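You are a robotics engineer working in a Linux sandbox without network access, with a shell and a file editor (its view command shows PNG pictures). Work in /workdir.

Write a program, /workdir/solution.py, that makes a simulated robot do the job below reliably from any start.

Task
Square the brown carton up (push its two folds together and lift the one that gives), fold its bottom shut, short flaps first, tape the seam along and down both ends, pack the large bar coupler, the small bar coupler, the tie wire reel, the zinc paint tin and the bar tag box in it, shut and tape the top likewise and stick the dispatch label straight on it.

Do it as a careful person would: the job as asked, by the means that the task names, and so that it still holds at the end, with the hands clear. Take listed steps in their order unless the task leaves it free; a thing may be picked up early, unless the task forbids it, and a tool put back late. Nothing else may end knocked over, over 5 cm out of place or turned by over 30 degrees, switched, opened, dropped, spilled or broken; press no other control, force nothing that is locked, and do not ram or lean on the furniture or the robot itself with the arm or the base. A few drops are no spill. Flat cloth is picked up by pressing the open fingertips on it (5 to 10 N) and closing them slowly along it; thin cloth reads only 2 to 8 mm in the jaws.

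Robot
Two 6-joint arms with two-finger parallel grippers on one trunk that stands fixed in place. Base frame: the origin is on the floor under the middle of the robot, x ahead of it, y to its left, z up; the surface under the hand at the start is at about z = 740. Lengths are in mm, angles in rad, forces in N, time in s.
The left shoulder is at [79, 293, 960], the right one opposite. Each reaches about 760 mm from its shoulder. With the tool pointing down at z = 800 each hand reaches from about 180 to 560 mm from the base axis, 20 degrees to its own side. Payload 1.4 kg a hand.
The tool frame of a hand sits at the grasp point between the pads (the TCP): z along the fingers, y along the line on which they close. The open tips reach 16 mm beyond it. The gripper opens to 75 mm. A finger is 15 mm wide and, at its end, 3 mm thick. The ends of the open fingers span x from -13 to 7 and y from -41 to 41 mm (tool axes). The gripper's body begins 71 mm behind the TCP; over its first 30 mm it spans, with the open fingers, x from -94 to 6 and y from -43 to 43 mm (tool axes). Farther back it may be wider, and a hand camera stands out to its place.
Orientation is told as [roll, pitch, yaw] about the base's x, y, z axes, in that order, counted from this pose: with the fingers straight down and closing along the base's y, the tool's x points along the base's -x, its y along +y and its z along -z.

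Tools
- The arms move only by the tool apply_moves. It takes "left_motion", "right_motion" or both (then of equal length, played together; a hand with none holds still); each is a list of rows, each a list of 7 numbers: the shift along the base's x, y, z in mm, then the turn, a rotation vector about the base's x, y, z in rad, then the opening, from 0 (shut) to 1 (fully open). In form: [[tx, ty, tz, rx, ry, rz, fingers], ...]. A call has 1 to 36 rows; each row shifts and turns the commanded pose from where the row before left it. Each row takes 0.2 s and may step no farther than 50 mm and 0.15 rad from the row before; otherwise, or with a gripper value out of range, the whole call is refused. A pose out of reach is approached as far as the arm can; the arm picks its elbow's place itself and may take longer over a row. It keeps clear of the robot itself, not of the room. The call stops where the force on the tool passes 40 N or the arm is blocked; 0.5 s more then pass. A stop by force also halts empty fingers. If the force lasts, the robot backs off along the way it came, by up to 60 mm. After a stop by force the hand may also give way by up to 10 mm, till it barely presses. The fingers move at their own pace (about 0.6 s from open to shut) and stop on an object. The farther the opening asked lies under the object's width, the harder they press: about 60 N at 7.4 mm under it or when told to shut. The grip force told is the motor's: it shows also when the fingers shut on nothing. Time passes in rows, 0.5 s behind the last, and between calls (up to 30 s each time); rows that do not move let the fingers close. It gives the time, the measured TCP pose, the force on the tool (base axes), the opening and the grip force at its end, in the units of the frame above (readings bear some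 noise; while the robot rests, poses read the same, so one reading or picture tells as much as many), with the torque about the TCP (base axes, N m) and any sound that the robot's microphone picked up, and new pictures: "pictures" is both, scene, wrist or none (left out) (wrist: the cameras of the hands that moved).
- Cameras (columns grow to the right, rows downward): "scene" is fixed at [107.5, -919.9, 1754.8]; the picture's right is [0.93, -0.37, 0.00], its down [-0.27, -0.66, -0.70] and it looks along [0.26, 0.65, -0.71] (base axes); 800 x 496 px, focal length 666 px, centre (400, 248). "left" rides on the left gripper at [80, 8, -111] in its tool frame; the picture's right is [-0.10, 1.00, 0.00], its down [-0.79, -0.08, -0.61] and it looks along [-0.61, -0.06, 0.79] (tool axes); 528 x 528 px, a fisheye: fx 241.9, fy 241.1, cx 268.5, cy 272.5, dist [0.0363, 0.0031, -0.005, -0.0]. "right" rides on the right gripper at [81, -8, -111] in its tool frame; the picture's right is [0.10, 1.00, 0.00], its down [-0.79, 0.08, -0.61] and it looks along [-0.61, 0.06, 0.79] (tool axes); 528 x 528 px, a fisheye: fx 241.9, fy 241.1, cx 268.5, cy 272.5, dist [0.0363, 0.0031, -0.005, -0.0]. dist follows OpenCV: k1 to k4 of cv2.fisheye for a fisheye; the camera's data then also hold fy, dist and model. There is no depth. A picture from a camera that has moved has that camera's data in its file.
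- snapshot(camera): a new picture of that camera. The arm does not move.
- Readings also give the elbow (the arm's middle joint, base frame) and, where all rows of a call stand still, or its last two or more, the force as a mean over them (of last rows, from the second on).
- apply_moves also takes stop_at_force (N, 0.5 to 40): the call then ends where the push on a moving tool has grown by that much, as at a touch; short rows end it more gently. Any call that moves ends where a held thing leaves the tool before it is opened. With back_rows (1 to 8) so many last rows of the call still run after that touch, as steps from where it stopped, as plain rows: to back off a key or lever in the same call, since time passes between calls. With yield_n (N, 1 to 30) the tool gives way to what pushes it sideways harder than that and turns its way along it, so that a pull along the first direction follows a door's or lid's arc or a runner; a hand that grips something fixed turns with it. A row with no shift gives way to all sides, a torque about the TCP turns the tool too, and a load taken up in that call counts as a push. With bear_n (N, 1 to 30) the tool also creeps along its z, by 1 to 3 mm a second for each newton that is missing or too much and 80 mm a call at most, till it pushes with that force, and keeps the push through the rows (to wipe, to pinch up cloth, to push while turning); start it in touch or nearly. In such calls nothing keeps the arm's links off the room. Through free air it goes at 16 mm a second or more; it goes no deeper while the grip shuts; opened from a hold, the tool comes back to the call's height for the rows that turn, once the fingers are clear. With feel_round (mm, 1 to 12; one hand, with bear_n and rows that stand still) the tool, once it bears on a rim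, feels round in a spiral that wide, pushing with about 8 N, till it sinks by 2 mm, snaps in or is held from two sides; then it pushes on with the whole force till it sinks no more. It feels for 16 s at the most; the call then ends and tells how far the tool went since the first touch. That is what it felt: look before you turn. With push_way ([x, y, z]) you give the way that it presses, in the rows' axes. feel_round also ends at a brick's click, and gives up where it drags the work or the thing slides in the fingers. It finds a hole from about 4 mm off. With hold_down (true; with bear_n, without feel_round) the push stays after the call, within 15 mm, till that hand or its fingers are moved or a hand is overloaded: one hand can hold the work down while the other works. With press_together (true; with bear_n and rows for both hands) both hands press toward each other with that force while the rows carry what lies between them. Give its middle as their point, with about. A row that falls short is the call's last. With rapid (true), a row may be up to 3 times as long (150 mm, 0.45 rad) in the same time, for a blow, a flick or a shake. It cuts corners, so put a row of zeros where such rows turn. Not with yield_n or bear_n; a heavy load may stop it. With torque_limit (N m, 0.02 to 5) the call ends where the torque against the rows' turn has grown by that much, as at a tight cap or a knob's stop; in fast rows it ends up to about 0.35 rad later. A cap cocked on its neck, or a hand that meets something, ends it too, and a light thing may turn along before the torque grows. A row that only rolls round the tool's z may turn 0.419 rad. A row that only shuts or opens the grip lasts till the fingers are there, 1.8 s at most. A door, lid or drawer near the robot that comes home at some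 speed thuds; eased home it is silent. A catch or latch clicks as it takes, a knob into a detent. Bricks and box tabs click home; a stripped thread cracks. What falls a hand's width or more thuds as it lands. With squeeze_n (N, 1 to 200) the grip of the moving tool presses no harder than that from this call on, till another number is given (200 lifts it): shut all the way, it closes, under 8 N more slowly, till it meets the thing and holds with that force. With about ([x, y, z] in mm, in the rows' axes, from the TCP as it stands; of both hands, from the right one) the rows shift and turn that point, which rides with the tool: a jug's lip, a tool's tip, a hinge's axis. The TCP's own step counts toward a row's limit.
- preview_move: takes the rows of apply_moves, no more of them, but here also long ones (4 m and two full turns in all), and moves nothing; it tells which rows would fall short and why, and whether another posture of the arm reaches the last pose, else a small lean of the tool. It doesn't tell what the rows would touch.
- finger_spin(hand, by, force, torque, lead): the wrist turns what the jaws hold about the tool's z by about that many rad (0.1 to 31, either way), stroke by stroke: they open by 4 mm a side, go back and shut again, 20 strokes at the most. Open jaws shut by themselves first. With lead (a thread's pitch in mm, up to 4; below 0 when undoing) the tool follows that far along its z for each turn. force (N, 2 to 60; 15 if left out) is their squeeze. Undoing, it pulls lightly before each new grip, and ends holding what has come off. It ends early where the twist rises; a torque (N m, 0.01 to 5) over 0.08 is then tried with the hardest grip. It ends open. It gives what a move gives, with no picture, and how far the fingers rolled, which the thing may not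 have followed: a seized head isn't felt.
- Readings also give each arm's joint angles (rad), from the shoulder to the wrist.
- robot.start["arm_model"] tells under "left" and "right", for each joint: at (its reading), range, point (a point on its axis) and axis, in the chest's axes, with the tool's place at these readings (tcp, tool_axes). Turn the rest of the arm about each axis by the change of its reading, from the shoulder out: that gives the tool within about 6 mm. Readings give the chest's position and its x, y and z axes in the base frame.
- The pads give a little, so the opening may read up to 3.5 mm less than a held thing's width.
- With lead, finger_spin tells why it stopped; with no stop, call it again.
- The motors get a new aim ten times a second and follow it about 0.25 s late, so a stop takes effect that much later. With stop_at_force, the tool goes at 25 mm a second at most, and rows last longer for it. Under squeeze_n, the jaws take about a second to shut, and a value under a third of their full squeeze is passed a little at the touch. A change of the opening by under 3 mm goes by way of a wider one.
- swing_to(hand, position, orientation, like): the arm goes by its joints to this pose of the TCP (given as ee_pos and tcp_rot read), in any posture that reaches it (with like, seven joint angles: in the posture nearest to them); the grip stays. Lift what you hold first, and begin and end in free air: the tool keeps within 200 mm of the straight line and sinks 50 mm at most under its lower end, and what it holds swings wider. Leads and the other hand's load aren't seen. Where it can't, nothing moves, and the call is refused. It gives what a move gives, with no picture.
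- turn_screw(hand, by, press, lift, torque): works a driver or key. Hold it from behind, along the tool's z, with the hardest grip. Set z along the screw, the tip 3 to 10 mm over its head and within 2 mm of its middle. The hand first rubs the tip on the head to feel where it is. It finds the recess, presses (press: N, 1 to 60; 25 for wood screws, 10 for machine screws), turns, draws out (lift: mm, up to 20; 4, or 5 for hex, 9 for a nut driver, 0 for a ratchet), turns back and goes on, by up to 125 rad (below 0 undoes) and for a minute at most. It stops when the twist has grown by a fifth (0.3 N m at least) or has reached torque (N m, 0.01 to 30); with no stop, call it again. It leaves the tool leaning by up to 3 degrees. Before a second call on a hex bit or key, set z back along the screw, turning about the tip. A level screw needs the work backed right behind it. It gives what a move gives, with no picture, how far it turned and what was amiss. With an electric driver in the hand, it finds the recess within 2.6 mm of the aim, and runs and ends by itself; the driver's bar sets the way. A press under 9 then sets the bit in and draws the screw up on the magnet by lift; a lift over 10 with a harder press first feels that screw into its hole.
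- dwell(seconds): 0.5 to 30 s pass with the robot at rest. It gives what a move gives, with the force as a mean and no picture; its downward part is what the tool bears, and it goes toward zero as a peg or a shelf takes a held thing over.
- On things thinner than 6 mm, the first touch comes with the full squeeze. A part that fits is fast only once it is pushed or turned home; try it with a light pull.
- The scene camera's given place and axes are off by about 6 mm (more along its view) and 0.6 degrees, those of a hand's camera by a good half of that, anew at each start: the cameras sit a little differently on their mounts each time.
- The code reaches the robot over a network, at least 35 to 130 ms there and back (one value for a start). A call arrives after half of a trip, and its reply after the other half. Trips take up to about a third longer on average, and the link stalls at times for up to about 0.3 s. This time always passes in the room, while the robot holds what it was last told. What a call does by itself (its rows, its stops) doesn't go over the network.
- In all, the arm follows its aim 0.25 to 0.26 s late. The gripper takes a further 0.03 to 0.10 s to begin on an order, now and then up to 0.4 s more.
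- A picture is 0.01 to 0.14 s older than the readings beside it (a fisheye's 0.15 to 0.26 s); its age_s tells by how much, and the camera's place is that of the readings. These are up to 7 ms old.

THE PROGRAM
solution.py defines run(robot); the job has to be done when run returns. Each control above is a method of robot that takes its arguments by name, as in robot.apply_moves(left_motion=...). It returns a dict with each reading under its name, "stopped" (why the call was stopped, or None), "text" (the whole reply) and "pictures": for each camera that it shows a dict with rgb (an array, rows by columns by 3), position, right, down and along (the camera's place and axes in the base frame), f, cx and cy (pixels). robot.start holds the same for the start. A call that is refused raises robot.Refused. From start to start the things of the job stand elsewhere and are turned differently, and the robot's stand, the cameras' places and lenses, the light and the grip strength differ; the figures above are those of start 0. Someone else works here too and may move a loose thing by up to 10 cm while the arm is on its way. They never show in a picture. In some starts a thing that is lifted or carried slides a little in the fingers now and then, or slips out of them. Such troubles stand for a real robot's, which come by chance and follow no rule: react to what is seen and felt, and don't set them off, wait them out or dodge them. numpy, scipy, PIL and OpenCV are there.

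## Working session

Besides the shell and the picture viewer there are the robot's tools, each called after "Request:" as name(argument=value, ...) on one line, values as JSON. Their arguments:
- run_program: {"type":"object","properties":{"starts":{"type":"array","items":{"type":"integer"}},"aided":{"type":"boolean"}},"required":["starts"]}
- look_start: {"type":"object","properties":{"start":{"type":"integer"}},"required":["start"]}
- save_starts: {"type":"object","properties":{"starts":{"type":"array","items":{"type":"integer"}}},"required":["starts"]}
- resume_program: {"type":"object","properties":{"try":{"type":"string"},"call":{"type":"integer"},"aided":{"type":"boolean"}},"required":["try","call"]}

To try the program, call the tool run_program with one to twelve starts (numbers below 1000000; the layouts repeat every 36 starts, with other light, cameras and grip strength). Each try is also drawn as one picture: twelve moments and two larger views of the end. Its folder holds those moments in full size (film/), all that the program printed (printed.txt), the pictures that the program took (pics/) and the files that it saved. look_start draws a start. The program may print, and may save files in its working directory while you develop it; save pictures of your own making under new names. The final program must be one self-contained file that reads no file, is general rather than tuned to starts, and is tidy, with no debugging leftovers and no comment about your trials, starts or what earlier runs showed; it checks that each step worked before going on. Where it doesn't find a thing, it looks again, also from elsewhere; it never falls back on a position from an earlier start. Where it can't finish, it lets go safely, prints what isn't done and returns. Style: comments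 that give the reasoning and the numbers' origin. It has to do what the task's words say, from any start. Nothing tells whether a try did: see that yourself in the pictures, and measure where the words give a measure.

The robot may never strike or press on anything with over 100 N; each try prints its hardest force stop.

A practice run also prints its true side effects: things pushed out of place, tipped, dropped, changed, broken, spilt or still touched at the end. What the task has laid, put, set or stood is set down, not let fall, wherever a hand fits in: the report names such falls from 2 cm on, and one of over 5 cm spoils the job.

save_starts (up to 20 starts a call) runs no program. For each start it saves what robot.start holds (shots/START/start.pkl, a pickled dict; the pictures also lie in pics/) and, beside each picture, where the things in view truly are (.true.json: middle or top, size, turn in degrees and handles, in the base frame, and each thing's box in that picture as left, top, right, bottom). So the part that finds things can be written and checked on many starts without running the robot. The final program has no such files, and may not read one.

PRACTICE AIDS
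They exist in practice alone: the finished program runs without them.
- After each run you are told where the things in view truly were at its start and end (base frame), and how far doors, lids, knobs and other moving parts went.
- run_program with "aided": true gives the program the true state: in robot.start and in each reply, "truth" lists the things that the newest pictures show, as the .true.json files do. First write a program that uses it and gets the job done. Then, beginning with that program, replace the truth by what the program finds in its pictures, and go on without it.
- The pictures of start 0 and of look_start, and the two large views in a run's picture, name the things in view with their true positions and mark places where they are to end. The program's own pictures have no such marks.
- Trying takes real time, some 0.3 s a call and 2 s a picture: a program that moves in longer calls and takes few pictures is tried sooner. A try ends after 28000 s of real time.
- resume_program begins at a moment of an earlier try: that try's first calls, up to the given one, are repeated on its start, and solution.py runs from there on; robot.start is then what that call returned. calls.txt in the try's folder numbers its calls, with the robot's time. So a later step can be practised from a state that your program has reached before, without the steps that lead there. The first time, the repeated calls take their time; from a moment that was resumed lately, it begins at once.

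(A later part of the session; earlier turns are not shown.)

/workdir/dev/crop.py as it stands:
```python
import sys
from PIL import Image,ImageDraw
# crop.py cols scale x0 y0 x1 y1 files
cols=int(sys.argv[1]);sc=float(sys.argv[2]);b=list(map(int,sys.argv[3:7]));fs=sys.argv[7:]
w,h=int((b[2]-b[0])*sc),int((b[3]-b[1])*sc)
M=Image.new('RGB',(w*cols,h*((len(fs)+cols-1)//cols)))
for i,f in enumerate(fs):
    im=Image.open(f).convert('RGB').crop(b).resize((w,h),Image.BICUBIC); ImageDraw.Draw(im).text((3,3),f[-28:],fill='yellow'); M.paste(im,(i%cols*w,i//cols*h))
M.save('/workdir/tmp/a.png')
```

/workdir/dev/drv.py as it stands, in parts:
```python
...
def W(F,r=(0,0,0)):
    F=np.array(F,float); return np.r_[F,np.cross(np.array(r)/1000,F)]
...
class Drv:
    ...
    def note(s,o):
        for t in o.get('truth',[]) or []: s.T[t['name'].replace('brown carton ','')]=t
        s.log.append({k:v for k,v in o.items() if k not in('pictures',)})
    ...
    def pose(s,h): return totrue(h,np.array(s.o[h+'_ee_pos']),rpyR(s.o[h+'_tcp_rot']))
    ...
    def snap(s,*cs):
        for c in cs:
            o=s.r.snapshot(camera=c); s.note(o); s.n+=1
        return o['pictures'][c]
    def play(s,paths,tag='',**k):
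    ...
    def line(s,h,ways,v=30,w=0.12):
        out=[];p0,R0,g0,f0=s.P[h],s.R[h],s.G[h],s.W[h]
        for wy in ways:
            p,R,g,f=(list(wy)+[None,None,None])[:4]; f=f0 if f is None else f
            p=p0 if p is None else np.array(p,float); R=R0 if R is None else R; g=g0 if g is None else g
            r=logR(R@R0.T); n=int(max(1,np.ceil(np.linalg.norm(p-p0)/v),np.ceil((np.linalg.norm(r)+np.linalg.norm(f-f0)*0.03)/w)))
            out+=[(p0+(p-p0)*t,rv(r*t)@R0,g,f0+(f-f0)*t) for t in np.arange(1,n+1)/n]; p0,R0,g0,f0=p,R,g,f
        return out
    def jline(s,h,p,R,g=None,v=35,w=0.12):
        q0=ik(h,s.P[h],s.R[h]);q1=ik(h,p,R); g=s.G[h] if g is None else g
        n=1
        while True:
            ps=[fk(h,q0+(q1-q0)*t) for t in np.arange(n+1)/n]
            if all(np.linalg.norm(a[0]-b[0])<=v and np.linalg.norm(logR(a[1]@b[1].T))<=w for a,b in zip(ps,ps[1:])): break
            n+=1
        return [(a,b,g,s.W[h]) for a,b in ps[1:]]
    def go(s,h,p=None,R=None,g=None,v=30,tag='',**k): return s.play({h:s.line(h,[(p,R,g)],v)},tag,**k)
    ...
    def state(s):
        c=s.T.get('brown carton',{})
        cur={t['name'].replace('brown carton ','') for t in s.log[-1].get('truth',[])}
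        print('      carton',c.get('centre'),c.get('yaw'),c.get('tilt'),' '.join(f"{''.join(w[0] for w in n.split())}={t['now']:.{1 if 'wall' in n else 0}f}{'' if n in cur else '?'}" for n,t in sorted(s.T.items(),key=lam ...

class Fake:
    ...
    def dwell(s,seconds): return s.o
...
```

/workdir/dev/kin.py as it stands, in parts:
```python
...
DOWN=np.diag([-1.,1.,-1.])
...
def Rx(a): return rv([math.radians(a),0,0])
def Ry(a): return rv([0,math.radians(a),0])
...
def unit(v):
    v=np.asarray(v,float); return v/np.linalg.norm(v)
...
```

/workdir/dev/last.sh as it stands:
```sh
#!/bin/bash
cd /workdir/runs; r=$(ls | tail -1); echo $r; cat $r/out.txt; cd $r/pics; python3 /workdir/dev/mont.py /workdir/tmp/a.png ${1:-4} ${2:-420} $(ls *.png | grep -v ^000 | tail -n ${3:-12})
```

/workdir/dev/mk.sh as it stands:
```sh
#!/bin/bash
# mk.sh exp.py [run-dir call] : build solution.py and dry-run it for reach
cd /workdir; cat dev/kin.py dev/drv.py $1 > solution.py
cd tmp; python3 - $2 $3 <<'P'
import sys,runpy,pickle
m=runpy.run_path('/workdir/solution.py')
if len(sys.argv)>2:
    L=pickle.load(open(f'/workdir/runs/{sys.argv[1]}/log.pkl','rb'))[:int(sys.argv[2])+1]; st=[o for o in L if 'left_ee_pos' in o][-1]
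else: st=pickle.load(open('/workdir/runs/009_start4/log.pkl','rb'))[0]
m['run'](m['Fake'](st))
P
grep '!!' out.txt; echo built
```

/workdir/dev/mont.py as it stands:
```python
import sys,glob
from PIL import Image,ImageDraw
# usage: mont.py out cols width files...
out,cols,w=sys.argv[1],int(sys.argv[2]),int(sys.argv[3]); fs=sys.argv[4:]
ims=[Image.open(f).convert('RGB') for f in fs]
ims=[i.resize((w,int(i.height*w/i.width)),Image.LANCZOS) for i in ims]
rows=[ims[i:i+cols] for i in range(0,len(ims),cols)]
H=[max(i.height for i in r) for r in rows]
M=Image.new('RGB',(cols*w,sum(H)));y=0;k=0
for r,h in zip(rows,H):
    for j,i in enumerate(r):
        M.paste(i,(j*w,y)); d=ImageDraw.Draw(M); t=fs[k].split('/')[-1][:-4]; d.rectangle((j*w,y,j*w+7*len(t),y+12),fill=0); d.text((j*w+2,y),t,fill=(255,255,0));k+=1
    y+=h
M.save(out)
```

View /workdir/tmp/a.png

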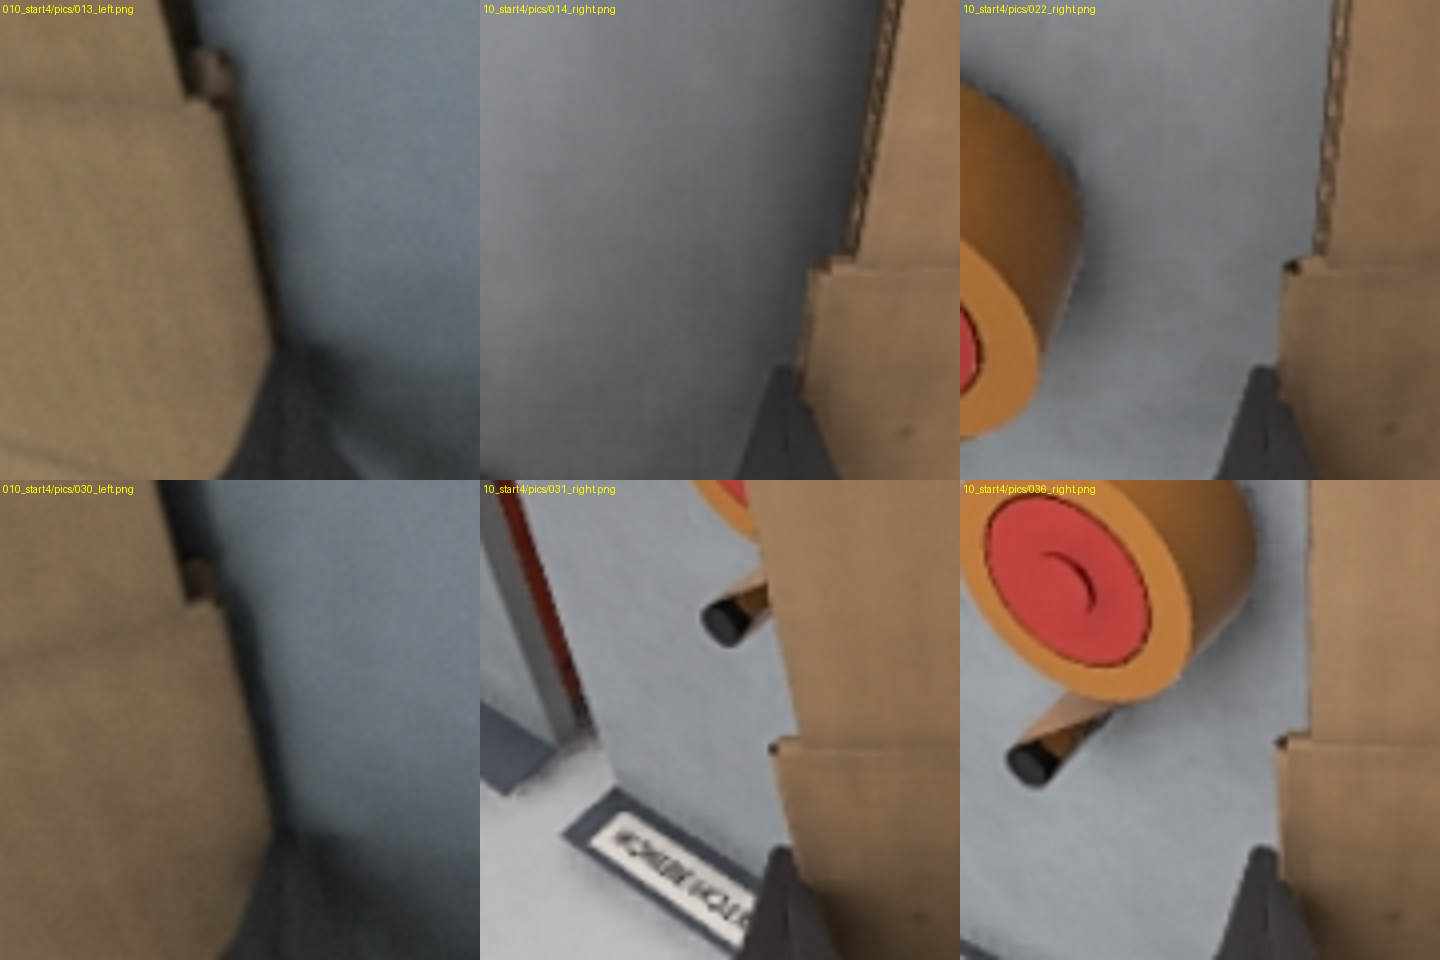

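```bash
cd /workdir; cat > dev/p5.py <<'E'
TIP=np.array([-1,0,16.])
def exp(d):
    RL=Rx(-3)@Ry(-5)@DOWN; RR=Rx(35)@Ry(-10)@DOWN
    CR=np.array([-3,5,7.])
    def at(p,R,t=TIP): return np.array(p,float)-R@t
    def tips(): print('      tips',d.pose('left')[0]+d.pose('left')[1]@TIP,d.pose('right')[0]+d.pose('right')[1]@TIP)
    d.play({'left':d.jline('left',at([420,-12,830],RL),RL,0),'right':d.jline('right',at([455,-475,830],RR),RR,0)})
    d.play({'left':d.line('left',[(at([420,-12,750],RL),),(at([420,-12,735],RL),)]),'right':d.line('right',[(at([455,-475,750],RR),),(at([455,-475,740],RR),)])})
    d.go('left',at([420,-40,735],RL),v=6);tips();d.state()
    d.go('left',at([455,-28,742],RL),v=6)
    d.go('left',at([455,-35,735],RL),v=6);tips();d.state()
    y=d.T['brown carton']['centre'][1]
    A=np.array([455,y+127,737]);B=np.array([455,y-292,749])
    for dz,F,rot in ((0,0,0),(0,8,0),(20,8,5),(20,12,5),(20,16,5),(20,20,5),(20,24,5),(20,28,5),(20,32,5)):
        n=unit(B+[0,0,dz]-A-[0,0,6]);R=Rx(rot)@RR
        o=d.play({'left':d.line('left',[(at(A,RL),RL,0,W(F*n+[0,0,-2-F*0.2],RL@TIP))],5),'right':d.line('right',[(at(B+[0,0,dz],R,CR),R,0,W(-F*n,R@CR))],8)},tag=f'F{F}');tips();d.state()
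        if o['stopped'] or d.T['left wall']['now']>5: break
    d.snap('left','right','scene')
E
bash dev/mk.sh dev/p5.py
```

```text
!! margin F32 right -0.020066009667704776 [-0.6  1.2  1.   1.2  0.9 -0.6]
built
```

Request:
run_program(starts=[4], aided=true)

```text
start 4: the program ran to its end; ended at 20 s after 15 calls; force stops 0; side effects: wk carton back is still touched; wk carton left is still touched; picture: runs/011_start4/film.png
truly, at the start (base frame, mm): brown carton middle [460.0, -145.0, 742.0], turned -90.0 degrees; large bar coupler middle [297.0, 89.0, 756.0], turned -177.0 degrees; brown carton inside top [415.0, -145.0, 828.0], turned -90.0 degrees; small bar coupler middle [340.0, 220.0, 753.0], turned -120.0 degrees; tie wire reel middle [488.0, 22.0, 755.0], turned 95.0 degrees; zinc paint tin middle [362.0, 138.0, 760.0], turned 86.0 degrees; bar tag box middle [444.0, 137.0, 755.0], turned 88.0 degrees; dispatch label middle [605.0, 70.0, 815.0], turned -90.0 degrees; brown carton left bottom flap middle [370.0, -110.0, 749.0], turned to 0.0 degrees (shut 90.0, open 0.0); brown carton front bottom flap middle [366.0, -145.0, 742.0], turned to 0.0 degrees (shut 90.0, open 0.0); brown carton left wall middle [460.0, -110.0, 749.0], turned to 2.0 degrees (shut 90.0, open 0.0); label feeder middle [631.0, 70.0, 777.0], turned -90.0 degrees; brown carton back bottom flap middle [366.0, -315.0, 752.0], turned to 0.0 degrees (shut 90.0, open 0.0); brown carton left top flap middle [550.0, -110.0, 749.0], turned to 0.0 degrees (shut 90.0, open 0.0); brown carton back wall middle [460.0, -315.0, 752.0], turned to 178.0 degrees (shut 90.0, open 0.0); brown carton front top flap middle [554.0, -145.0, 742.0], turned to 0.0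 degrees (shut 90.0, open 0.0)
truly, at the end (base frame, mm): brown carton middle [461.0, -154.0, 742.0], turned -91.0 degrees; large bar coupler middle [297.0, 89.0, 756.0], turned -177.0 degrees; brown carton inside top [417.0, -153.0, 828.0], turned -91.0 degrees; small bar coupler middle [340.0, 220.0, 753.0], turned -120.0 degrees; tie wire reel middle [488.0, 22.0, 755.0], turned 95.0 degrees; zinc paint tin middle [362.0, 138.0, 760.0], turned 86.0 degrees; bar tag box middle [444.0, 137.0, 755.0], turned 88.0 degrees; dispatch label middle [605.0, 70.0, 815.0], turned -90.0 degrees; brown carton left wall middle [462.0, -119.0, 749.0], turned to 2.0 degrees (shut 90.0, open 0.0); brown carton right wall middle [458.0, -359.0, 745.0], turned to 2.0 degrees (shut 90.0, open 0.0); brown carton left bottom flap middle [372.0, -117.0, 749.0], turned to 0.0 degrees (shut 90.0, open 0.0); brown carton right bottom flap middle [368.0, -357.0, 745.0], turned to -0.1 degrees (shut 90.0, open 0.0); brown carton back wall middle [459.0, -324.0, 752.0], turned to 178.0 degrees (shut 90.0, open 0.0); brown carton left top flap middle [552.0, -120.0, 749.0], turned to 0.0 degrees (shut 90.0, open 0.0); red tape gun middle [509.0, -576.0, 769.0], turned 9.0 degrees; brown carton front bottom flap middle [368.0, -152.0, 742.0], turned to -0.0 degrees (shut 90.0, open 0.0)
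truly, parts that move: brown carton left bottom flap turns from 90 (shut) to 0 (open) degrees: 0 at the start, 0 to 0 on the way, 0 at the end; brown carton front bottom flap turns from 90 (shut) to 0 (open) degrees: 0 at the start, 0 to 0 on the way, -0 at the end; brown carton left wall turns from 90 (shut) to 0 (open) degrees: 2 at the start, 2 to 2 on the way, 2 at the end; brown carton back bottom flap turns from 90 (shut) to 0 (open) degrees: 0 at the start, 0 to 0.1 on the way, 0.1 at the end; brown carton left top flap turns from 90 (shut) to 0 (open) degrees: 0 at the start, 0 to 0 on the way, 0 at the end; brown carton back wall turns from 90 (shut) to 0 (open) degrees: 178 at the start, 178 to 178 on the way, 178 at the end; brown carton front top flap turns from 90 (shut) to 0 (open) degrees: 0 at the start, 0 to 0 on the way, -0 at the end; brown carton back top flap turns from 90 (shut) to 0 (open) degrees: 0 at the start, 0 to 0.1 on the way, 0.1 at the end
```

```bash
cd /workdir; bash dev/last.sh 3 450 12
```

```text
011_start4
1 t4.4  l [416.5 -11.5 849.3] err [-1.1 -0.3  3.5] [-0.   0.3  0.1] F [-1.1, 1.0, 0.4] gap 0.0 42.0
1 t4.4  r [ 452.5 -486.   841.8] err [ 1.3 -2.1 -1. ] [-0.2  0.   0.1] F [-2.5, 2.9, 0.5] gap 0.0 36.4
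2 t5.9  l [419.  -13.4 756.9] err [ 1.4 -2.2  6.1] [-0.3 -0.1  0.1] F [-1.0, 1.4, 0.1] gap 0.0 42.8
2 t5.9  r [ 452.4 -485.7  768.6] err [ 1.1 -1.7 15.8] [ 0.1 -0.2 -0.1] F [-1.6, -1.4, 4.6] gap 0.0 37.0
3 t7.5  l [417.7 -34.5 754. ] err [0.1 4.7 3.2] [ 0.3  0.2 -0.1] F [-3.1, 2.9, 1.5] gap 0.0 41.7
      tips [420.  -35.2 738.2] [ 455.9 -476.7  755.9]
      carton [460.0, -154.0, 742.0] -89.0 0 bbf=0 fbf=0 lbf=0 btf=0? ftf=0 ltf=0 bw=178.0 lw=2.0
4 t9.5  l [454.7 -27.  760.4] err [2.1 0.1 2.6] [-0.1 -0.7  0.2] F [-1.6, 1.1, -0.1] gap 0.0 42.2
5 t10.5  l [456.1 -31.9 753.6] err [3.4 2.2 2.8] [ 0.  -0.6  0.1] F [-1.4, 0.8, -0.2] gap 0.0 42.2
      tips [458.6 -32.8 737.8] [ 456.  -476.5  755.9]
      carton [462.0, -157.0, 742.0] -90.0 0 bbf=0 fbf=0 lbf=0 btf=0? ftf=0 ltf=0 bw=178.0 lw=2.0
6 t11.9 F0 l [456.5 -29.1 752.8] err [ 3.9  0.1 -0.1] [-0.  -0.6  0.2] F [-1.4, -0.5, 1.7] gap 0.0 42.6
6 t11.9 F0 r [ 451.8 -456.6  757.3] err [1.  0.2 6. ] [ 0.9 -0.3 -0.1] F [0.4, -1.6, 3.8] gap 0.0 37.5
      tips [459.  -29.9 737. ] [ 455.7 -447.5  744.7]
      carton [462.0, -157.0, 742.0] -90.0 0 bbf=0 fbf=0 lbf=0 btf=0? ftf=0 ltf=0 bw=178.0 lw=2.0
7 t13.2 F8 l [454.  -35.7 753.1] err [ 1.4 -6.5  0.3] [-1.1 -0.6 -0.1] F [-1.8, 8.8, 1.8] gap 0.0 41.9
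7 t13.2 F8 r [ 450.7 -449.6  757.2] err [-0.1  7.2  5.9] [ 1.7  0.3 -0.1] F [-0.8, -5.0, 0.7] gap 0.0 36.8
      tips [456.6 -36.8 737.4] [ 454.4 -440.3  744.7]
      carton [463.0, -153.0, 742.0] -90.0 0 bbf=0 fbf=0 lbf=0 btf=0? ftf=0 ltf=0 bw=178.0 lw=2.0
8 t14.4 F8 l [454.3 -35.7 753.4] err [ 1.7 -6.5  0.6] [-1.1 -0.7 -0.2] F [0.3, 7.0, 3.8] gap 0.0 42.0
8 t14.4 F8 r [ 449.2 -450.5  767.7] err [-1.6  6.4 -3. ] [0.8 0.6 0.3] F [-1.9, -3.9, 0.2] gap 0.0 37.1
      tips [456.9 -36.8 737.7] [ 452.8 -440.3  755.8]
      carton [463.0, -153.0, 745.0] -90.0 2 bbf=0 fbf=0 lbf=0 btf=0? ftf=0 ltf=0 bw=178.0 lw=2.0
9 t15.4 F12 l [454.  -37.3 753.4] err [ 1.4 -8.1  0.6] [-1.3 -0.6 -0.3] F [-3.3, 12.8, 2.5] gap 0.0 42.3
9 t15.4 F12 r [ 448.6 -449.3  768.9] err [-2.2  7.6 -1.8] [1.1 0.8 0.7] F [0.3, -10.1, -0.4] gap 0.0 37.2
      tips [456.6 -38.5 737.6] [ 452.1 -439.   757.1]
      carton [462.0, -154.0, 745.0] -91.0 2 bbf=0 fbf=0 lbf=0 btf=0? ftf=0 ltf=0 bw=178.0 lw=2.0
10 t16.4 F16 l [453.9 -38.9 753.9] err [ 1.3 -9.7  1.1] [-1.6 -0.6 -0.5] F [-1.0, 16.3, 3.6] gap 0.0 41.9
10 t16.4 F16 r [ 448.7 -448.   770. ] err [-2.1  8.9 -0.7] [1.4 0.9 0.8] F [0.4, -14.2, -0.5] gap 0.0 36.9
      tips [456.5 -40.2 738.1] [ 452.1 -437.7  758.2]
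      carton [462.0, -153.0, 746.0] -91.0 2 bbf=0 fbf=0 lbf=0 btf=0? ftf=0 ltf=0 bw=178.0 lw=2.0
11 t17.4 F20 l [453.8 -40.4 753.9] err [  1.2 -11.2   1.1] [-1.7 -0.5 -0.5] F [-3.8, 20.7, 3.1] gap 0.0 41.9
11 t17.4 F20 r [ 448.7 -446.6  770.5] err [-2.1 10.3 -0.2] [1.6 1.1 0.8] F [-0.1, -17.7, -1.2] gap 0.0 36.6
      tips [456.3 -41.7 738.1] [ 452.1 -436.2  758.8]
      carton [462.0, -153.0, 746.0] -91.0 2 bbf=0 fbf=0 lbf=0 btf=0? ftf=0 ltf=0 bw=178.0 lw=2.0
!! margin F24 right -0.003082224137751499 [-0.6  1.2  0.9  1.3  0.9 -0.6]
   ** stopped in row 2 (left hand): the arm was blocked (hand on something outside); the commanded pose is now the measured one {'stops so far': 1, 'stopped in row 2 (left hand)': 'the arm was blocked (hand on something outside); the commanded pose is now the measured one'}
12 t19.2 F24 l [449.8 -26.9 754.7] err [-2.8  2.3  1.8] [ 1.8 -0.1 -1.6] F [-0.8, 0.5, 0.8] gap 0.0 42.0
12 t19.2 F24 r [ 450.6 -457.4  763.6] err [-0.2 -0.5 -7. ] [-1.7 -0.4  1.9] F [0.4, 0.1, 0.5] gap 0.0 36.9
      tips [452.2 -27.3 738.8] [ 454.1 -447.6  751.4]
      carton [461.0, -154.0, 742.0] -91.0 0 bbf=0 fbf=-0 lbf=0 btf=0 ftf=0? ltf=0 bw=178.0 lw=2.0
```

```bash
cd /workdir; python3 dev/crop.py 3 1.6 280 100 680 420 runs/008_start4/pics/{011,021,027}_scene.png runs/007_start4/pics/{018,022,029}_scene.png; cp tmp/a.png tmp/b.png;  python3 dev/mont.py tmp/a.png 3 528 runs/008_start4/pics/0{10,20}_right.png runs/007_start4/pics/0{17,21,28}_left.png runs/007_start4/pics/014_right.png
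```

```text
(no output)
```

View /workdir/tmp/a.png

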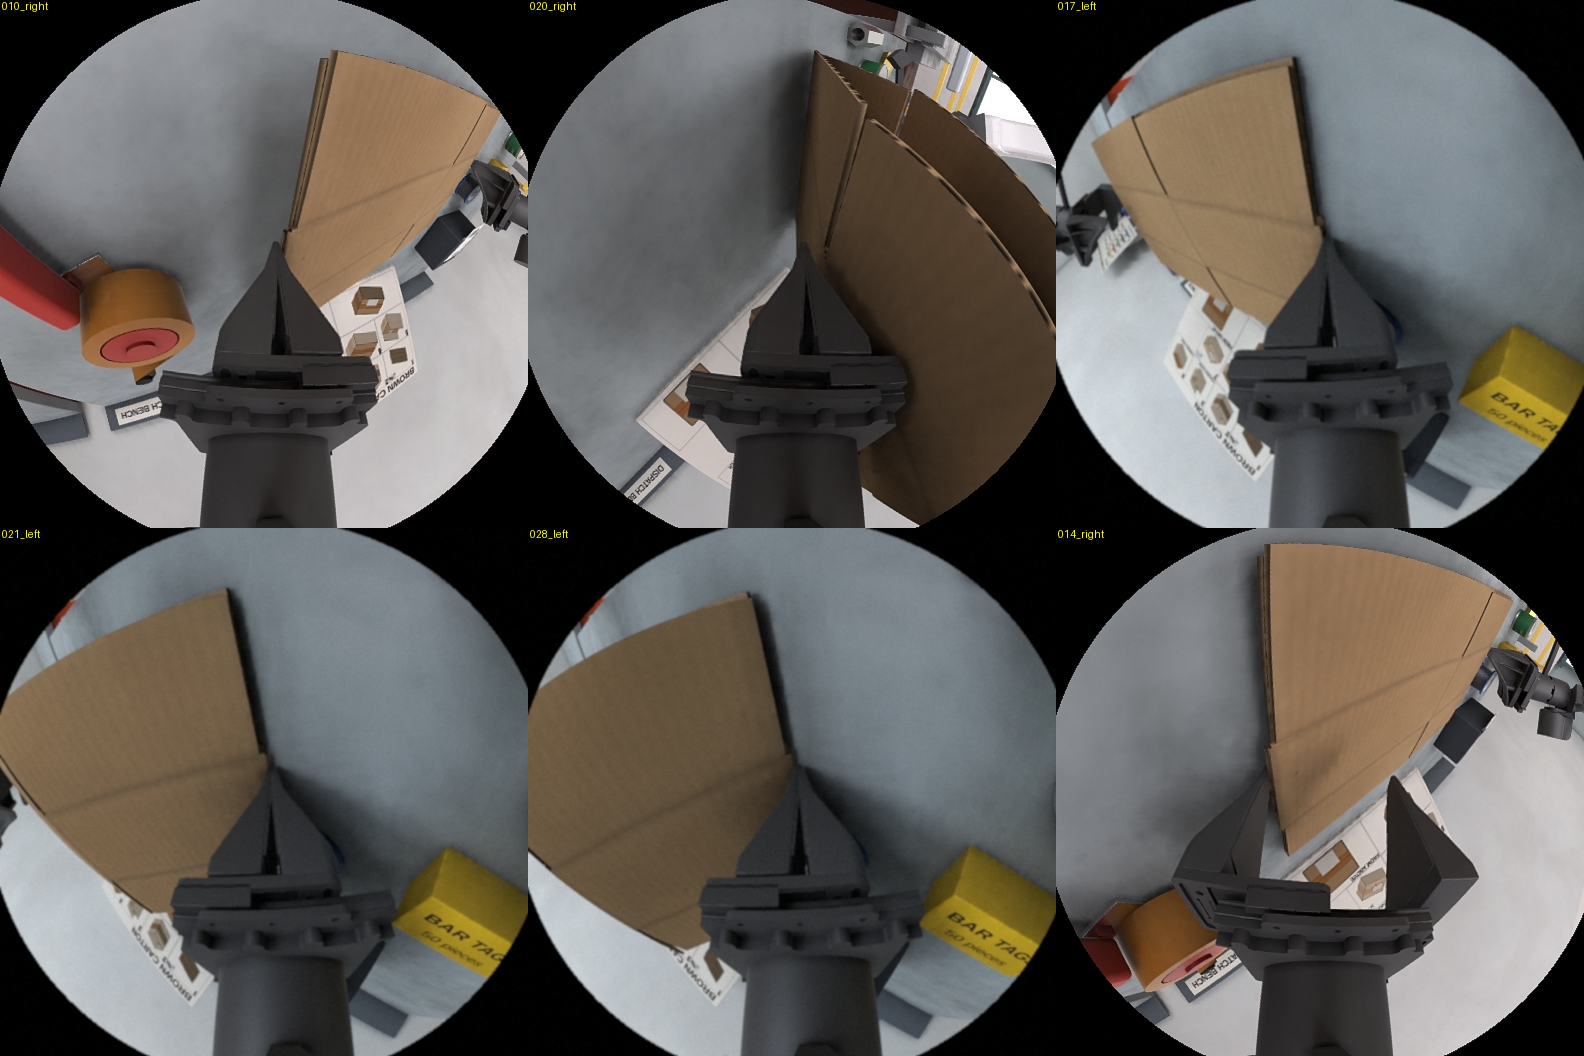

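View /workdir/tmp/b.png

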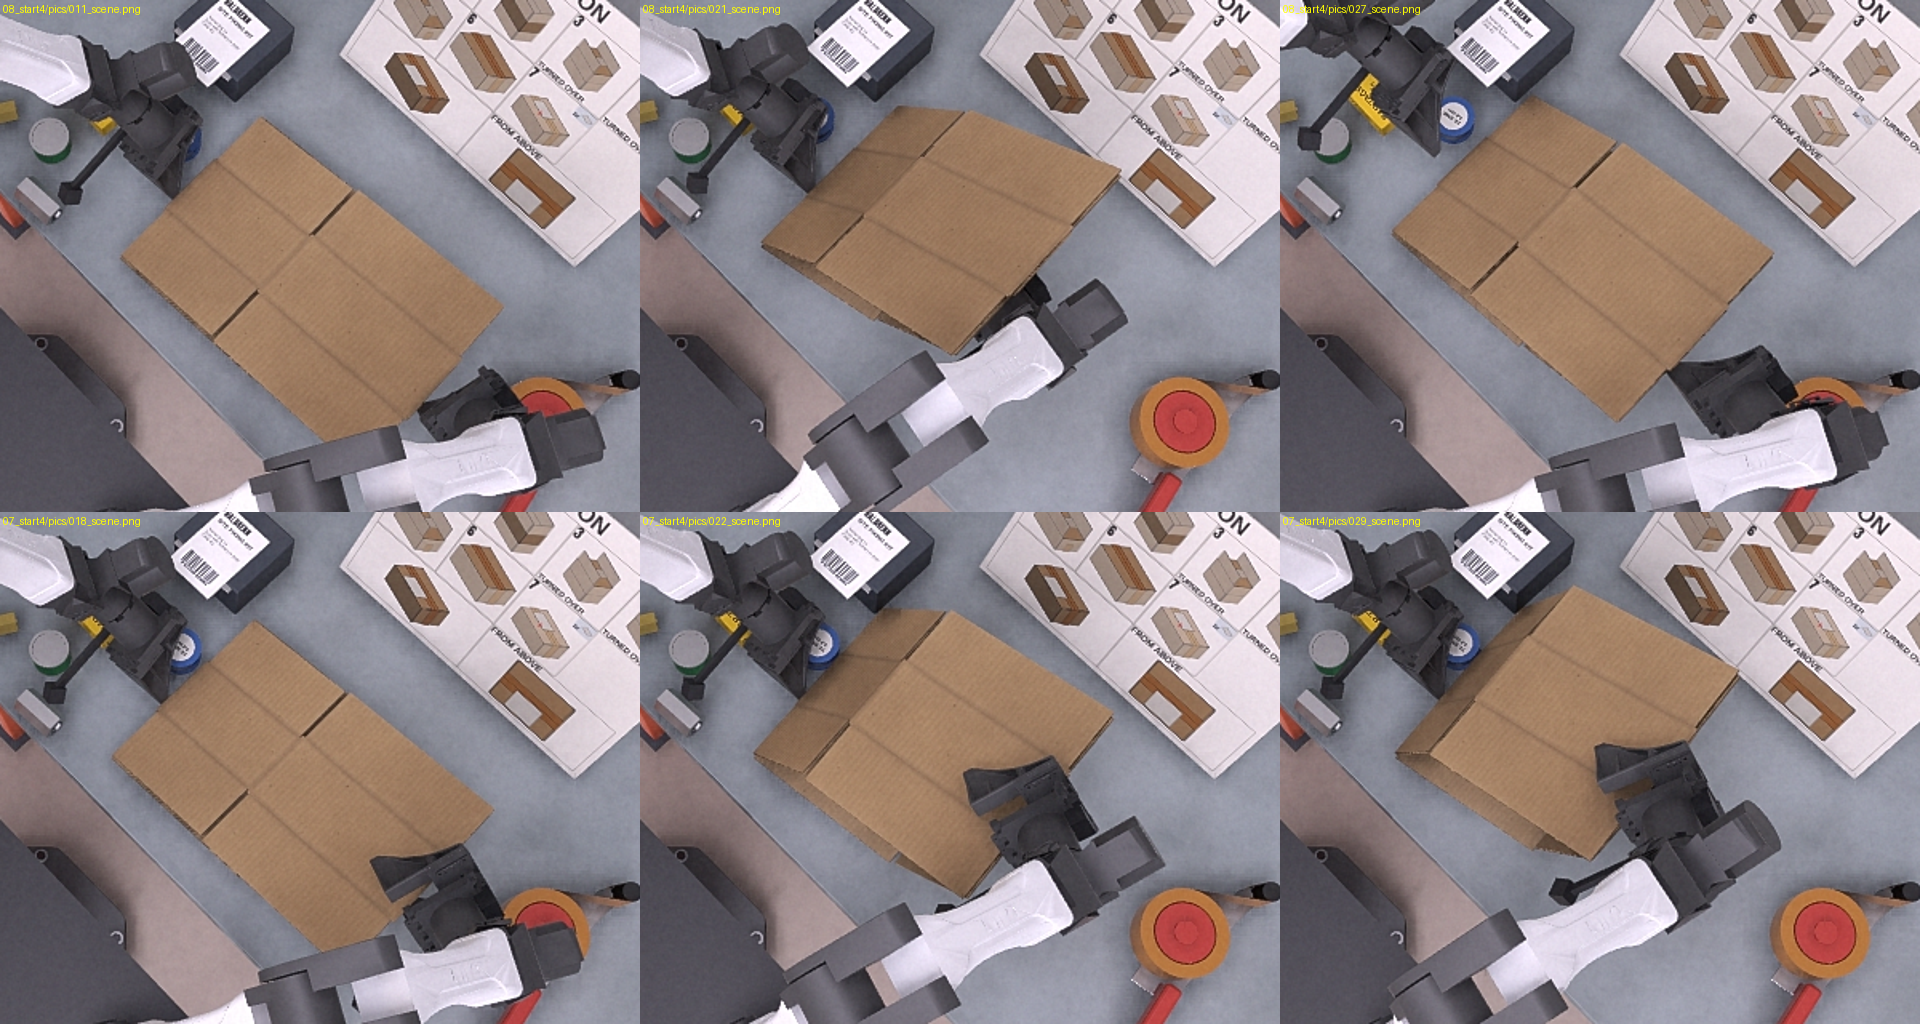

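```bash
cd /workdir; cat > dev/p5.py <<'E'
TIP=np.array([-1,0,16.])
def exp(d):
    RL=Rx(-35)@Ry(-5)@DOWN; RR=d.R['right']
    CR=np.array([-3,7,0.])
    def at(p,R,t=TIP): return np.array(p,float)-R@t
    def tips(): print('      tips',d.pose('left')[0]+d.pose('left')[1]@TIP,d.pose('right')[0]+d.pose('right')[1]@TIP)
    d.snap('scene');d.state()
    d.play({'left':d.line('left',[(at([440,20,800],RL),RL),(at([440,15,736],RL),)])})
    d.go('left',at([440,0,736],RL),v=6);tips();d.state()
    A=np.array([440,2,737]);B=d.P['right']+RR@CR;n=unit(B-A-[0,0,6])
    R1=Rx(-10)@Ry(-15)@DOWN
    for F,R in ((2,RR),(2,R1),(4,R1),(6,R1),(8,R1),(10,R1),(12,R1),(15,R1),(18,R1)):
        o=d.play({'left':d.line('left',[(at(A,RL),RL,0,W([0,-F*.6,-2],RL@TIP))],5),'right':d.line('right',[(at(B,R,CR),R,0,W(-F*n,R@CR))],8)},tag=f'F{F}');d.state()
        if o['stopped'] or d.T['left wall']['now']>35: break
    c=d.T['brown carton']['centre'];K=np.array([445,c[1]-120,743.5])
    for th,F in ((45,5),(60,4),(75,4),(85,4),(90,4),(80,0),(100,4),(80,0),(110,4),(80,0)):
        B=K+170*np.array([0,-math.cos(math.radians(th)),math.sin(math.radians(th))]); n=unit(B-A-[0,0,6]); R=Rx(-5)@Ry(-18)@DOWN
        o=d.play({'left':d.line('left',[(at(A,RL),RL,0,W([0,-1,-2],RL@TIP))],5),'right':d.line('right',[(at(B,R,CR),R,0,W(-F*n,R@CR))],8)},tag=f'a{th}');d.state()
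        if o['stopped']: break
    d.snap('left','right','scene');d.o=d.r.dwell(seconds=10);d.note(d.o);d.n+=1;d.state()
E
bash dev/mk.sh dev/p5.py 008_start4 19
```

```text
built
```

Request:
resume_program(try="008_start4", call=19, aided=true)

```text
start 4: the program ran to its end; ended at 74 s after 26 calls; force stops 0; side effects: none; picture: runs/012_start4/film.png
truly, at the start (base frame, mm): brown carton middle [460.0, -145.0, 742.0], turned -90.0 degrees; large bar coupler middle [297.0, 89.0, 756.0], turned -177.0 degrees; brown carton inside top [415.0, -145.0, 828.0], turned -90.0 degrees; small bar coupler middle [340.0, 220.0, 753.0], turned -120.0 degrees; tie wire reel middle [488.0, 22.0, 755.0], turned 95.0 degrees; zinc paint tin middle [362.0, 138.0, 760.0], turned 86.0 degrees; bar tag box middle [444.0, 137.0, 755.0], turned 88.0 degrees; dispatch label middle [605.0, 70.0, 815.0], turned -90.0 degrees; brown carton left bottom flap middle [370.0, -110.0, 749.0], turned to 0.0 degrees (shut 90.0, open 0.0); brown carton front bottom flap middle [366.0, -145.0, 742.0], turned to 0.0 degrees (shut 90.0, open 0.0); brown carton left wall middle [460.0, -110.0, 749.0], turned to 2.0 degrees (shut 90.0, open 0.0); label feeder middle [631.0, 70.0, 777.0], turned -90.0 degrees; brown carton back bottom flap middle [366.0, -315.0, 752.0], turned to 0.0 degrees (shut 90.0, open 0.0); brown carton left top flap middle [550.0, -110.0, 749.0], turned to 0.0 degrees (shut 90.0, open 0.0); brown carton back wall middle [460.0, -315.0, 752.0], turned to 178.0 degrees (shut 90.0, open 0.0); brown carton front top flap middle [554.0, -145.0, 742.0], turned to 0.0 degrees (shut 90.0, open 0.0)
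truly, at the end (base frame, mm): brown carton middle [468.0, -126.0, 742.0], turned -87.0 degrees; large bar coupler middle [297.0, 89.0, 756.0], turned -177.0 degrees; brown carton inside top [423.0, -128.0, 828.0], turned -87.0 degrees; small bar coupler middle [340.0, 220.0, 753.0], turned -120.0 degrees; tie wire reel middle [500.0, 47.0, 755.0], turned 99.0 degrees; zinc paint tin middle [362.0, 138.0, 760.0], turned 86.0 degrees; bar tag box middle [444.0, 137.0, 755.0], turned 88.0 degrees; dispatch label middle [605.0, 70.0, 815.0], turned -90.0 degrees; brown carton left wall middle [466.0, -91.0, 751.0], turned to 3.6 degrees (shut 90.0, open 0.0); brown carton left bottom flap middle [376.0, -96.0, 751.0], turned to 0.0 degrees (shut 90.0, open 0.0); brown carton left top flap middle [556.0, -86.0, 751.0], turned to -0.1 degrees (shut 90.0, open 0.0); brown carton front bottom flap middle [374.0, -131.0, 742.0], turned to 0.0 degrees (shut 90.0, open 0.0); brown carton back wall middle [477.0, -295.0, 756.0], turned to 176.4 degrees (shut 90.0, open 0.0); brown carton back bottom flap middle [384.0, -301.0, 756.0], turned to 0.2 degrees (shut 90.0, open 0.0); brown carton front top flap middle [562.0, -121.0, 742.0], turned to 0.4 degrees (shut 90.0, open 0.0); brown carton back top flap middle [571.0, -290.0, 756.0], turned to 0.1 degrees (shut 90.0, open 0.0)
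truly, parts that move: brown carton left bottom flap turns from 90 (shut) to 0 (open) degrees: 0 at the start, 0 to 0 on the way, 0 at the end; brown carton front bottom flap turns from 90 (shut) to 0 (open) degrees: 0 at the start, 0 to 0 on the way, 0 at the end; brown carton left wall turns from 90 (shut) to 0 (open) degrees: 2 at the start, 2 to 21.1 on the way, 3.6 at the end; brown carton back bottom flap turns from 90 (shut) to 0 (open) degrees: 0 at the start, 0 to 0.2 on the way, 0.2 at the end; brown carton left top flap turns from 90 (shut) to 0 (open) degrees: 0 at the start, -0.1 to 0.4 on the way, -0.1 at the end; brown carton back wall turns from 90 (shut) to 0 (open) degrees: 178 at the start, 158.9 to 178 on the way, 176.4 at the end; brown carton front top flap turns from 90 (shut) to 0 (open) degrees: 0 at the start, -0.1 to 1 on the way, 0.4 at the end; brown carton back top flap turns from 90 (shut) to 0 (open) degrees: 0 at the start, 0 to 0.1 on the way, 0.1 at the end
```

```bash
cd /workdir; bash dev/last.sh 3 500 12 | grep -v ' l \['
```

```text
012_start4
      carton [473.0, -117.0, 773.0] -89.0 15 bbf=0 fbf=-0 lbf=0 rbf=1 btf=0? ftf=1? ltf=-0? rtf=-0 bw=164.2 lw=15.8 rw=15.8
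      tips [440.7   0.4 741. ] [ 434.5 -372.3  878.3]
      carton [473.0, -117.0, 772.0] -89.0 15 bbf=0 fbf=-0 lbf=0 rbf=1 btf=0? ftf=1? ltf=-0 rtf=-0? bw=164.2 lw=15.8 rw=15.8
4 t34.6 F2 r [ 428.3 -381.3  887.5] err [-1.   2.7 -0.4] [0.3 0.5 0.1] F [-0.6, 0.5, 0.1] gap 0.0 37.0
      carton [473.0, -115.0, 772.0] -89.0 15 bbf=0 fbf=-0 lbf=0 rbf=1 btf=0? ftf=1? ltf=-0 rtf=-0? bw=164.1 lw=15.9 rw=15.9
5 t37.1 F2 r [ 426.7 -380.2  890.5] err [-2.5  7.  -3.8] [ 1.6  1.1 -0.1] F [2.8, -0.5, 0.1] gap 0.0 37.1
      carton [472.0, -117.0, 754.0] -89.0 6 bbf=0 fbf=-0 lbf=0 rbf=1 btf=0? ftf=1? ltf=-0 rtf=-0? bw=162.8 lw=17.2 rw=17.2
6 t37.9 F4 r [ 426.6 -370.2  888.8] err [-2.6 17.  -5.5] [4.  1.  0.8] F [0.2, -0.6, -0.2] gap 0.0 37.5
      carton [472.0, -119.0, 742.0] -89.0 0 bbf=0 fbf=-0 lbf=0 rbf=0 btf=0? ftf=1? ltf=-0 rtf=-0? bw=177.3 lw=2.7 rw=2.7
7 t38.7 F6 r [ 426.  -360.1  887.6] err [-3.3 27.1 -6.7] [5.7 1.4 1.2] F [0.5, 0.4, -0.7] gap 0.0 37.3
      carton [470.0, -124.0, 742.0] -88.0 0 bbf=0 fbf=-0 lbf=0 rbf=0 btf=0? ftf=1? ltf=-0 rtf=-0? bw=177.0 lw=3.0 rw=3.0
8 t39.7 F8 r [ 424.9 -352.1  884.8] err [-4.4 35.1 -9.5] [7.8 1.7 1.6] F [-2.1, 0.2, -0.1] gap 0.0 37.0
      carton [468.0, -127.0, 742.0] -87.0 0 bbf=0 fbf=0 lbf=0 rbf=0 btf=0? ftf=1? ltf=-0 rtf=-0? bw=176.7 lw=3.3 rw=3.3
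9 t40.7 F10 r [ 421.7 -341.9  881.6] err [ -7.5  45.3 -12.7] [9.5 2.7 2.2] F [2.0, 0.0, -0.1] gap 0.0 37.3
      carton [468.0, -129.0, 742.0] -86.0 0 bbf=0 fbf=0 lbf=0 rbf=0 btf=0? ftf=1? ltf=-0 rtf=-0? bw=176.5 lw=3.5 rw=3.5
10 t41.5 F12 r [ 419.8 -333.3  880.4] err [ -9.4  53.9 -13.9] [11.4  3.   2.7] F [1.4, -0.4, 1.0] gap 0.0 36.9
      carton [468.0, -129.0, 742.0] -86.0 0 bbf=0 fbf=0 lbf=0 rbf=0 btf=0? ftf=1? ltf=-0 rtf=-0? bw=176.5 lw=3.5 rw=3.5
11 t42.3 F15 r [ 416.2 -318.6  877.5] err [-13.   68.6 -16.8] [14.6  4.3  3.2] F [0.9, -0.5, 0.1] gap 0.0 37.6
      carton [468.0, -129.0, 742.0] -86.0 0 bbf=0 fbf=0 lbf=0 rbf=0 btf=0? ftf=1? ltf=-0 rtf=-0? bw=176.5 lw=3.5 rw=3.5
12 t43.2 F18 r [ 412.1 -307.3  875.5] err [-17.1  79.8 -18.8] [17.4  5.2  3.6] F [-1.9, 0.4, 0.3] gap 0.0 37.3
      carton [468.0, -129.0, 742.0] -86.0 0 bbf=0 fbf=0 lbf=0 rbf=0 btf=0? ftf=1? ltf=-0 rtf=-0? bw=176.5 lw=3.5 rw=3.5
13 t44.8 a45 r [ 438.1 -351.2  858.5] err [-4.  25.  -4.9] [5.2 1.7 1.1] F [-0.3, 1.1, -0.5] gap 0.0 37.0
      carton [468.0, -126.0, 742.0] -87.0 0 bbf=0 fbf=0 lbf=0 rbf=0 btf=0? ftf=1? ltf=-0 rtf=-0? bw=176.5 lw=3.6 rw=3.6
14 t46.7 a60 r [ 437.6 -321.8  881.3] err [-4.6 19.3 -9.1] [4.2 1.6 0.9] F [-1.0, 1.0, -0.6] gap 0.0 37.5
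      carton [468.0, -126.0, 742.0] -87.0 0 bbf=0 fbf=0 lbf=0 rbf=0 btf=0? ftf=1? ltf=-0 rtf=-0? bw=176.4 lw=3.6 rw=3.6
15 t48.5 a75 r [ 437.2 -281.3  898. ] err [-4.9 18.8 -9.4] [4.1 1.7 0.8] F [-1.2, -0.6, -0.3] gap 0.0 37.4
      carton [468.0, -126.0, 742.0] -87.0 0 bbf=0 fbf=0 lbf=0 rbf=0 btf=0? ftf=1? ltf=-0 rtf=-0? bw=176.4 lw=3.6 rw=3.6
16 t50.0 a85 r [ 438.  -252.7  905. ] err [-4.1 18.1 -7.5] [3.9 1.3 1.1] F [-1.6, -0.5, -0.8] gap 0.0 37.6
      carton [468.0, -126.0, 742.0] -87.0 0 bbf=0 fbf=0 lbf=0 rbf=0? btf=0? ftf=0 ltf=-0 rtf=-0? bw=176.4 lw=3.6 rw=3.6
17 t51.0 a90 r [ 438.7 -239.   908.3] err [-3.4 17.1 -4.9] [4.  1.  1.1] F [-2.0, -0.9, -0.5] gap 0.0 37.0
      carton [468.0, -126.0, 742.0] -87.0 0 bbf=0 fbf=0 lbf=0 rbf=0? btf=0? ftf=0 ltf=-0 rtf=-0? bw=176.4 lw=3.6 rw=3.6
18 t52.5 a80 r [ 442.4 -282.1  907.4] err [ 0.2  3.5 -3.2] [ 0.6  0.6 -0.4] F [0.7, 1.0, 0.6] gap 0.0 37.5
      carton [468.0, -126.0, 742.0] -87.0 0 bbf=0 fbf=0 lbf=0 rbf=0? btf=0? ftf=0 ltf=-0 rtf=-0? bw=176.4 lw=3.6 rw=3.6
19 t54.7 a100 r [ 439.  -211.8  904.7] err [-3.1 14.7 -5.9] [3.2 0.9 0.4] F [0.7, 0.2, 0.0] gap 0.0 36.8
      carton [468.0, -126.0, 742.0] -87.0 0 bbf=0 fbf=0 lbf=0 rbf=0? btf=0? ftf=0 ltf=-0 rtf=-0? bw=176.4 lw=3.6 rw=3.6
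20 t57.0 a80 r [ 441.6 -284.8  908.6] err [-0.6  0.8 -2. ] [ 0.2  0.6 -0.5] F [1.4, 0.9, -0.3] gap 0.0 36.9
      carton [468.0, -126.0, 742.0] -87.0 0 bbf=0 fbf=0 lbf=0 rbf=0? btf=0? ftf=0 ltf=-0 rtf=-0? bw=176.4 lw=3.6 rw=3.6
21 t59.9 a110 r [ 438.8 -181.7  898.4] err [-3.4 16.2 -4.5] [3.3 1.1 0.6] F [1.6, 0.7, 0.9] gap 0.0 37.3
      carton [468.0, -126.0, 742.0] -87.0 0 bbf=0 fbf=0 lbf=0 rbf=0? btf=0? ftf=0 ltf=-0 rtf=-0? bw=176.4 lw=3.6 rw=3.6?
22 t62.8 a80 r [ 442.2 -283.8  908.2] err [ 0.   1.8 -2.4] [ 0.1  0.5 -0.4] F [0.2, -0.1, -1.0] gap 0.0 37.8
      carton [468.0, -126.0, 742.0] -87.0 0 bbf=0 fbf=0 lbf=0 rbf=0? btf=0? ftf=0 ltf=-0 rtf=-0? bw=176.4 lw=3.6 rw=3.6
      carton [468.0, -126.0, 742.0] -87.0 0 bbf=0 fbf=0 lbf=0 rbf=0? btf=0 ftf=0 ltf=-0 rtf=-0? bw=176.4 lw=3.6 rw=3.6?
```

```bash
cd /workdir; cat > dev/p5.py <<'E'
def exp(d):
    R=Rx(45)@Ry(-20)@DOWN
    P0=np.array([432.3,-318.8,900.9]);P1=np.array([432.3,-246.8,920.2])
    d.P['right']=P0;d.R['right']=R
    for t in np.arange(1,13)/12:
        d.go('right',P0+(P1-P0)*t,v=4,pictures='wrist');d.state();print('   T',d.o['right_ft_torque'],'L',d.o['left_wrist_force'])
E
bash dev/mk.sh dev/p5.py 007_start4 17
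```

```text
built
```

Request:
resume_program(try="007_start4", call=17, aided=true)

```text
start 4: the program ran to its end; ended at 29 s after 12 calls; force stops 0; side effects: wk carton right is still touched; wk carton left is still touched; wk carton back bottom is still touched; wk reel is still touched; picture: runs/013_start4/film.png
truly, at the start (base frame, mm): brown carton middle [460.0, -145.0, 742.0], turned -90.0 degrees; large bar coupler middle [297.0, 89.0, 756.0], turned -177.0 degrees; brown carton inside top [415.0, -145.0, 828.0], turned -90.0 degrees; small bar coupler middle [340.0, 220.0, 753.0], turned -120.0 degrees; tie wire reel middle [488.0, 22.0, 755.0], turned 95.0 degrees; zinc paint tin middle [362.0, 138.0, 760.0], turned 86.0 degrees; bar tag box middle [444.0, 137.0, 755.0], turned 88.0 degrees; dispatch label middle [605.0, 70.0, 815.0], turned -90.0 degrees; brown carton left bottom flap middle [370.0, -110.0, 749.0], turned to 0.0 degrees (shut 90.0, open 0.0); brown carton front bottom flap middle [366.0, -145.0, 742.0], turned to 0.0 degrees (shut 90.0, open 0.0); brown carton left wall middle [460.0, -110.0, 749.0], turned to 2.0 degrees (shut 90.0, open 0.0); label feeder middle [631.0, 70.0, 777.0], turned -90.0 degrees; brown carton back bottom flap middle [366.0, -315.0, 752.0], turned to 0.0 degrees (shut 90.0, open 0.0); brown carton left top flap middle [550.0, -110.0, 749.0], turned to 0.0 degrees (shut 90.0, open 0.0); brown carton back wall middle [460.0, -315.0, 752.0], turned to 178.0 degrees (shut 90.0, open 0.0); brown carton front top flap middle [554.0, -145.0, 742.0], turned to 0.0 degrees (shut 90.0, open 0.0)
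truly, at the end (base frame, mm): brown carton middle [474.0, -117.0, 773.0], turned -85.0 degrees; large bar coupler middle [297.0, 89.0, 756.0], turned -177.0 degrees; brown carton inside top [426.0, -100.0, 856.0], turned -85.0 degrees; small bar coupler middle [340.0, 220.0, 753.0], turned -120.0 degrees; tie wire reel middle [492.0, 31.0, 755.0], turned 97.0 degrees; zinc paint tin middle [362.0, 138.0, 760.0], turned 86.0 degrees; bar tag box middle [444.0, 137.0, 755.0], turned 88.0 degrees; dispatch label middle [605.0, 70.0, 815.0], turned -90.0 degrees; brown carton back wall middle [482.0, -230.0, 903.0], turned to 146.6 degrees (shut 90.0, open 0.0); brown carton right bottom flap middle [399.0, -299.0, 866.0], turned to -0.2 degrees (shut 90.0, open 0.0); brown carton back bottom flap middle [389.0, -239.0, 900.0], turned to 2.0 degrees (shut 90.0, open 0.0); brown carton left wall middle [468.0, -57.0, 809.0], turned to 33.4 degrees (shut 90.0, open 0.0); brown carton left bottom flap middle [378.0, -65.0, 808.0], turned to 0.0 degrees (shut 90.0, open 0.0); brown carton right top flap middle [578.0, -283.0, 868.0], turned to -0.1 degrees (shut 90.0, open 0.0); brown carton back top flap middle [576.0, -221.0, 904.0], turned to 0.1 degrees (shut 90.0, open 0.0); brown carton front bottom flap middle [380.0, -126.0, 772.0], turned to 0.1 degrees (shut 90.0, open 0.0)
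truly, parts that move: brown carton left bottom flap turns from 90 (shut) to 0 (open) degrees: 0 at the start, 0 to 0 on the way, 0 at the end; brown carton front bottom flap turns from 90 (shut) to 0 (open) degrees: 0 at the start, 0 to 0.1 on the way, 0.1 at the end; brown carton left wall turns from 90 (shut) to 0 (open) degrees: 2 at the start, 2 to 33.4 on the way, 33.4 at the end; brown carton back bottom flap turns from 90 (shut) to 0 (open) degrees: 0 at the start, 0 to 2 on the way, 2 at the end; brown carton left top flap turns from 90 (shut) to 0 (open) degrees: 0 at the start, 0 to 1.5 on the way, 1.5 at the end; brown carton back wall turns from 90 (shut) to 0 (open) degrees: 178 at the start, 146.6 to 178 on the way, 146.6 at the end; brown carton front top flap turns from 90 (shut) to 0 (open) degrees: 0 at the start, 0 to 0 on the way, 0 at the end; brown carton back top flap turns from 90 (shut) to 0 (open) degrees: 0 at the start, 0 to 0.1 on the way, 0.1 at the end
```

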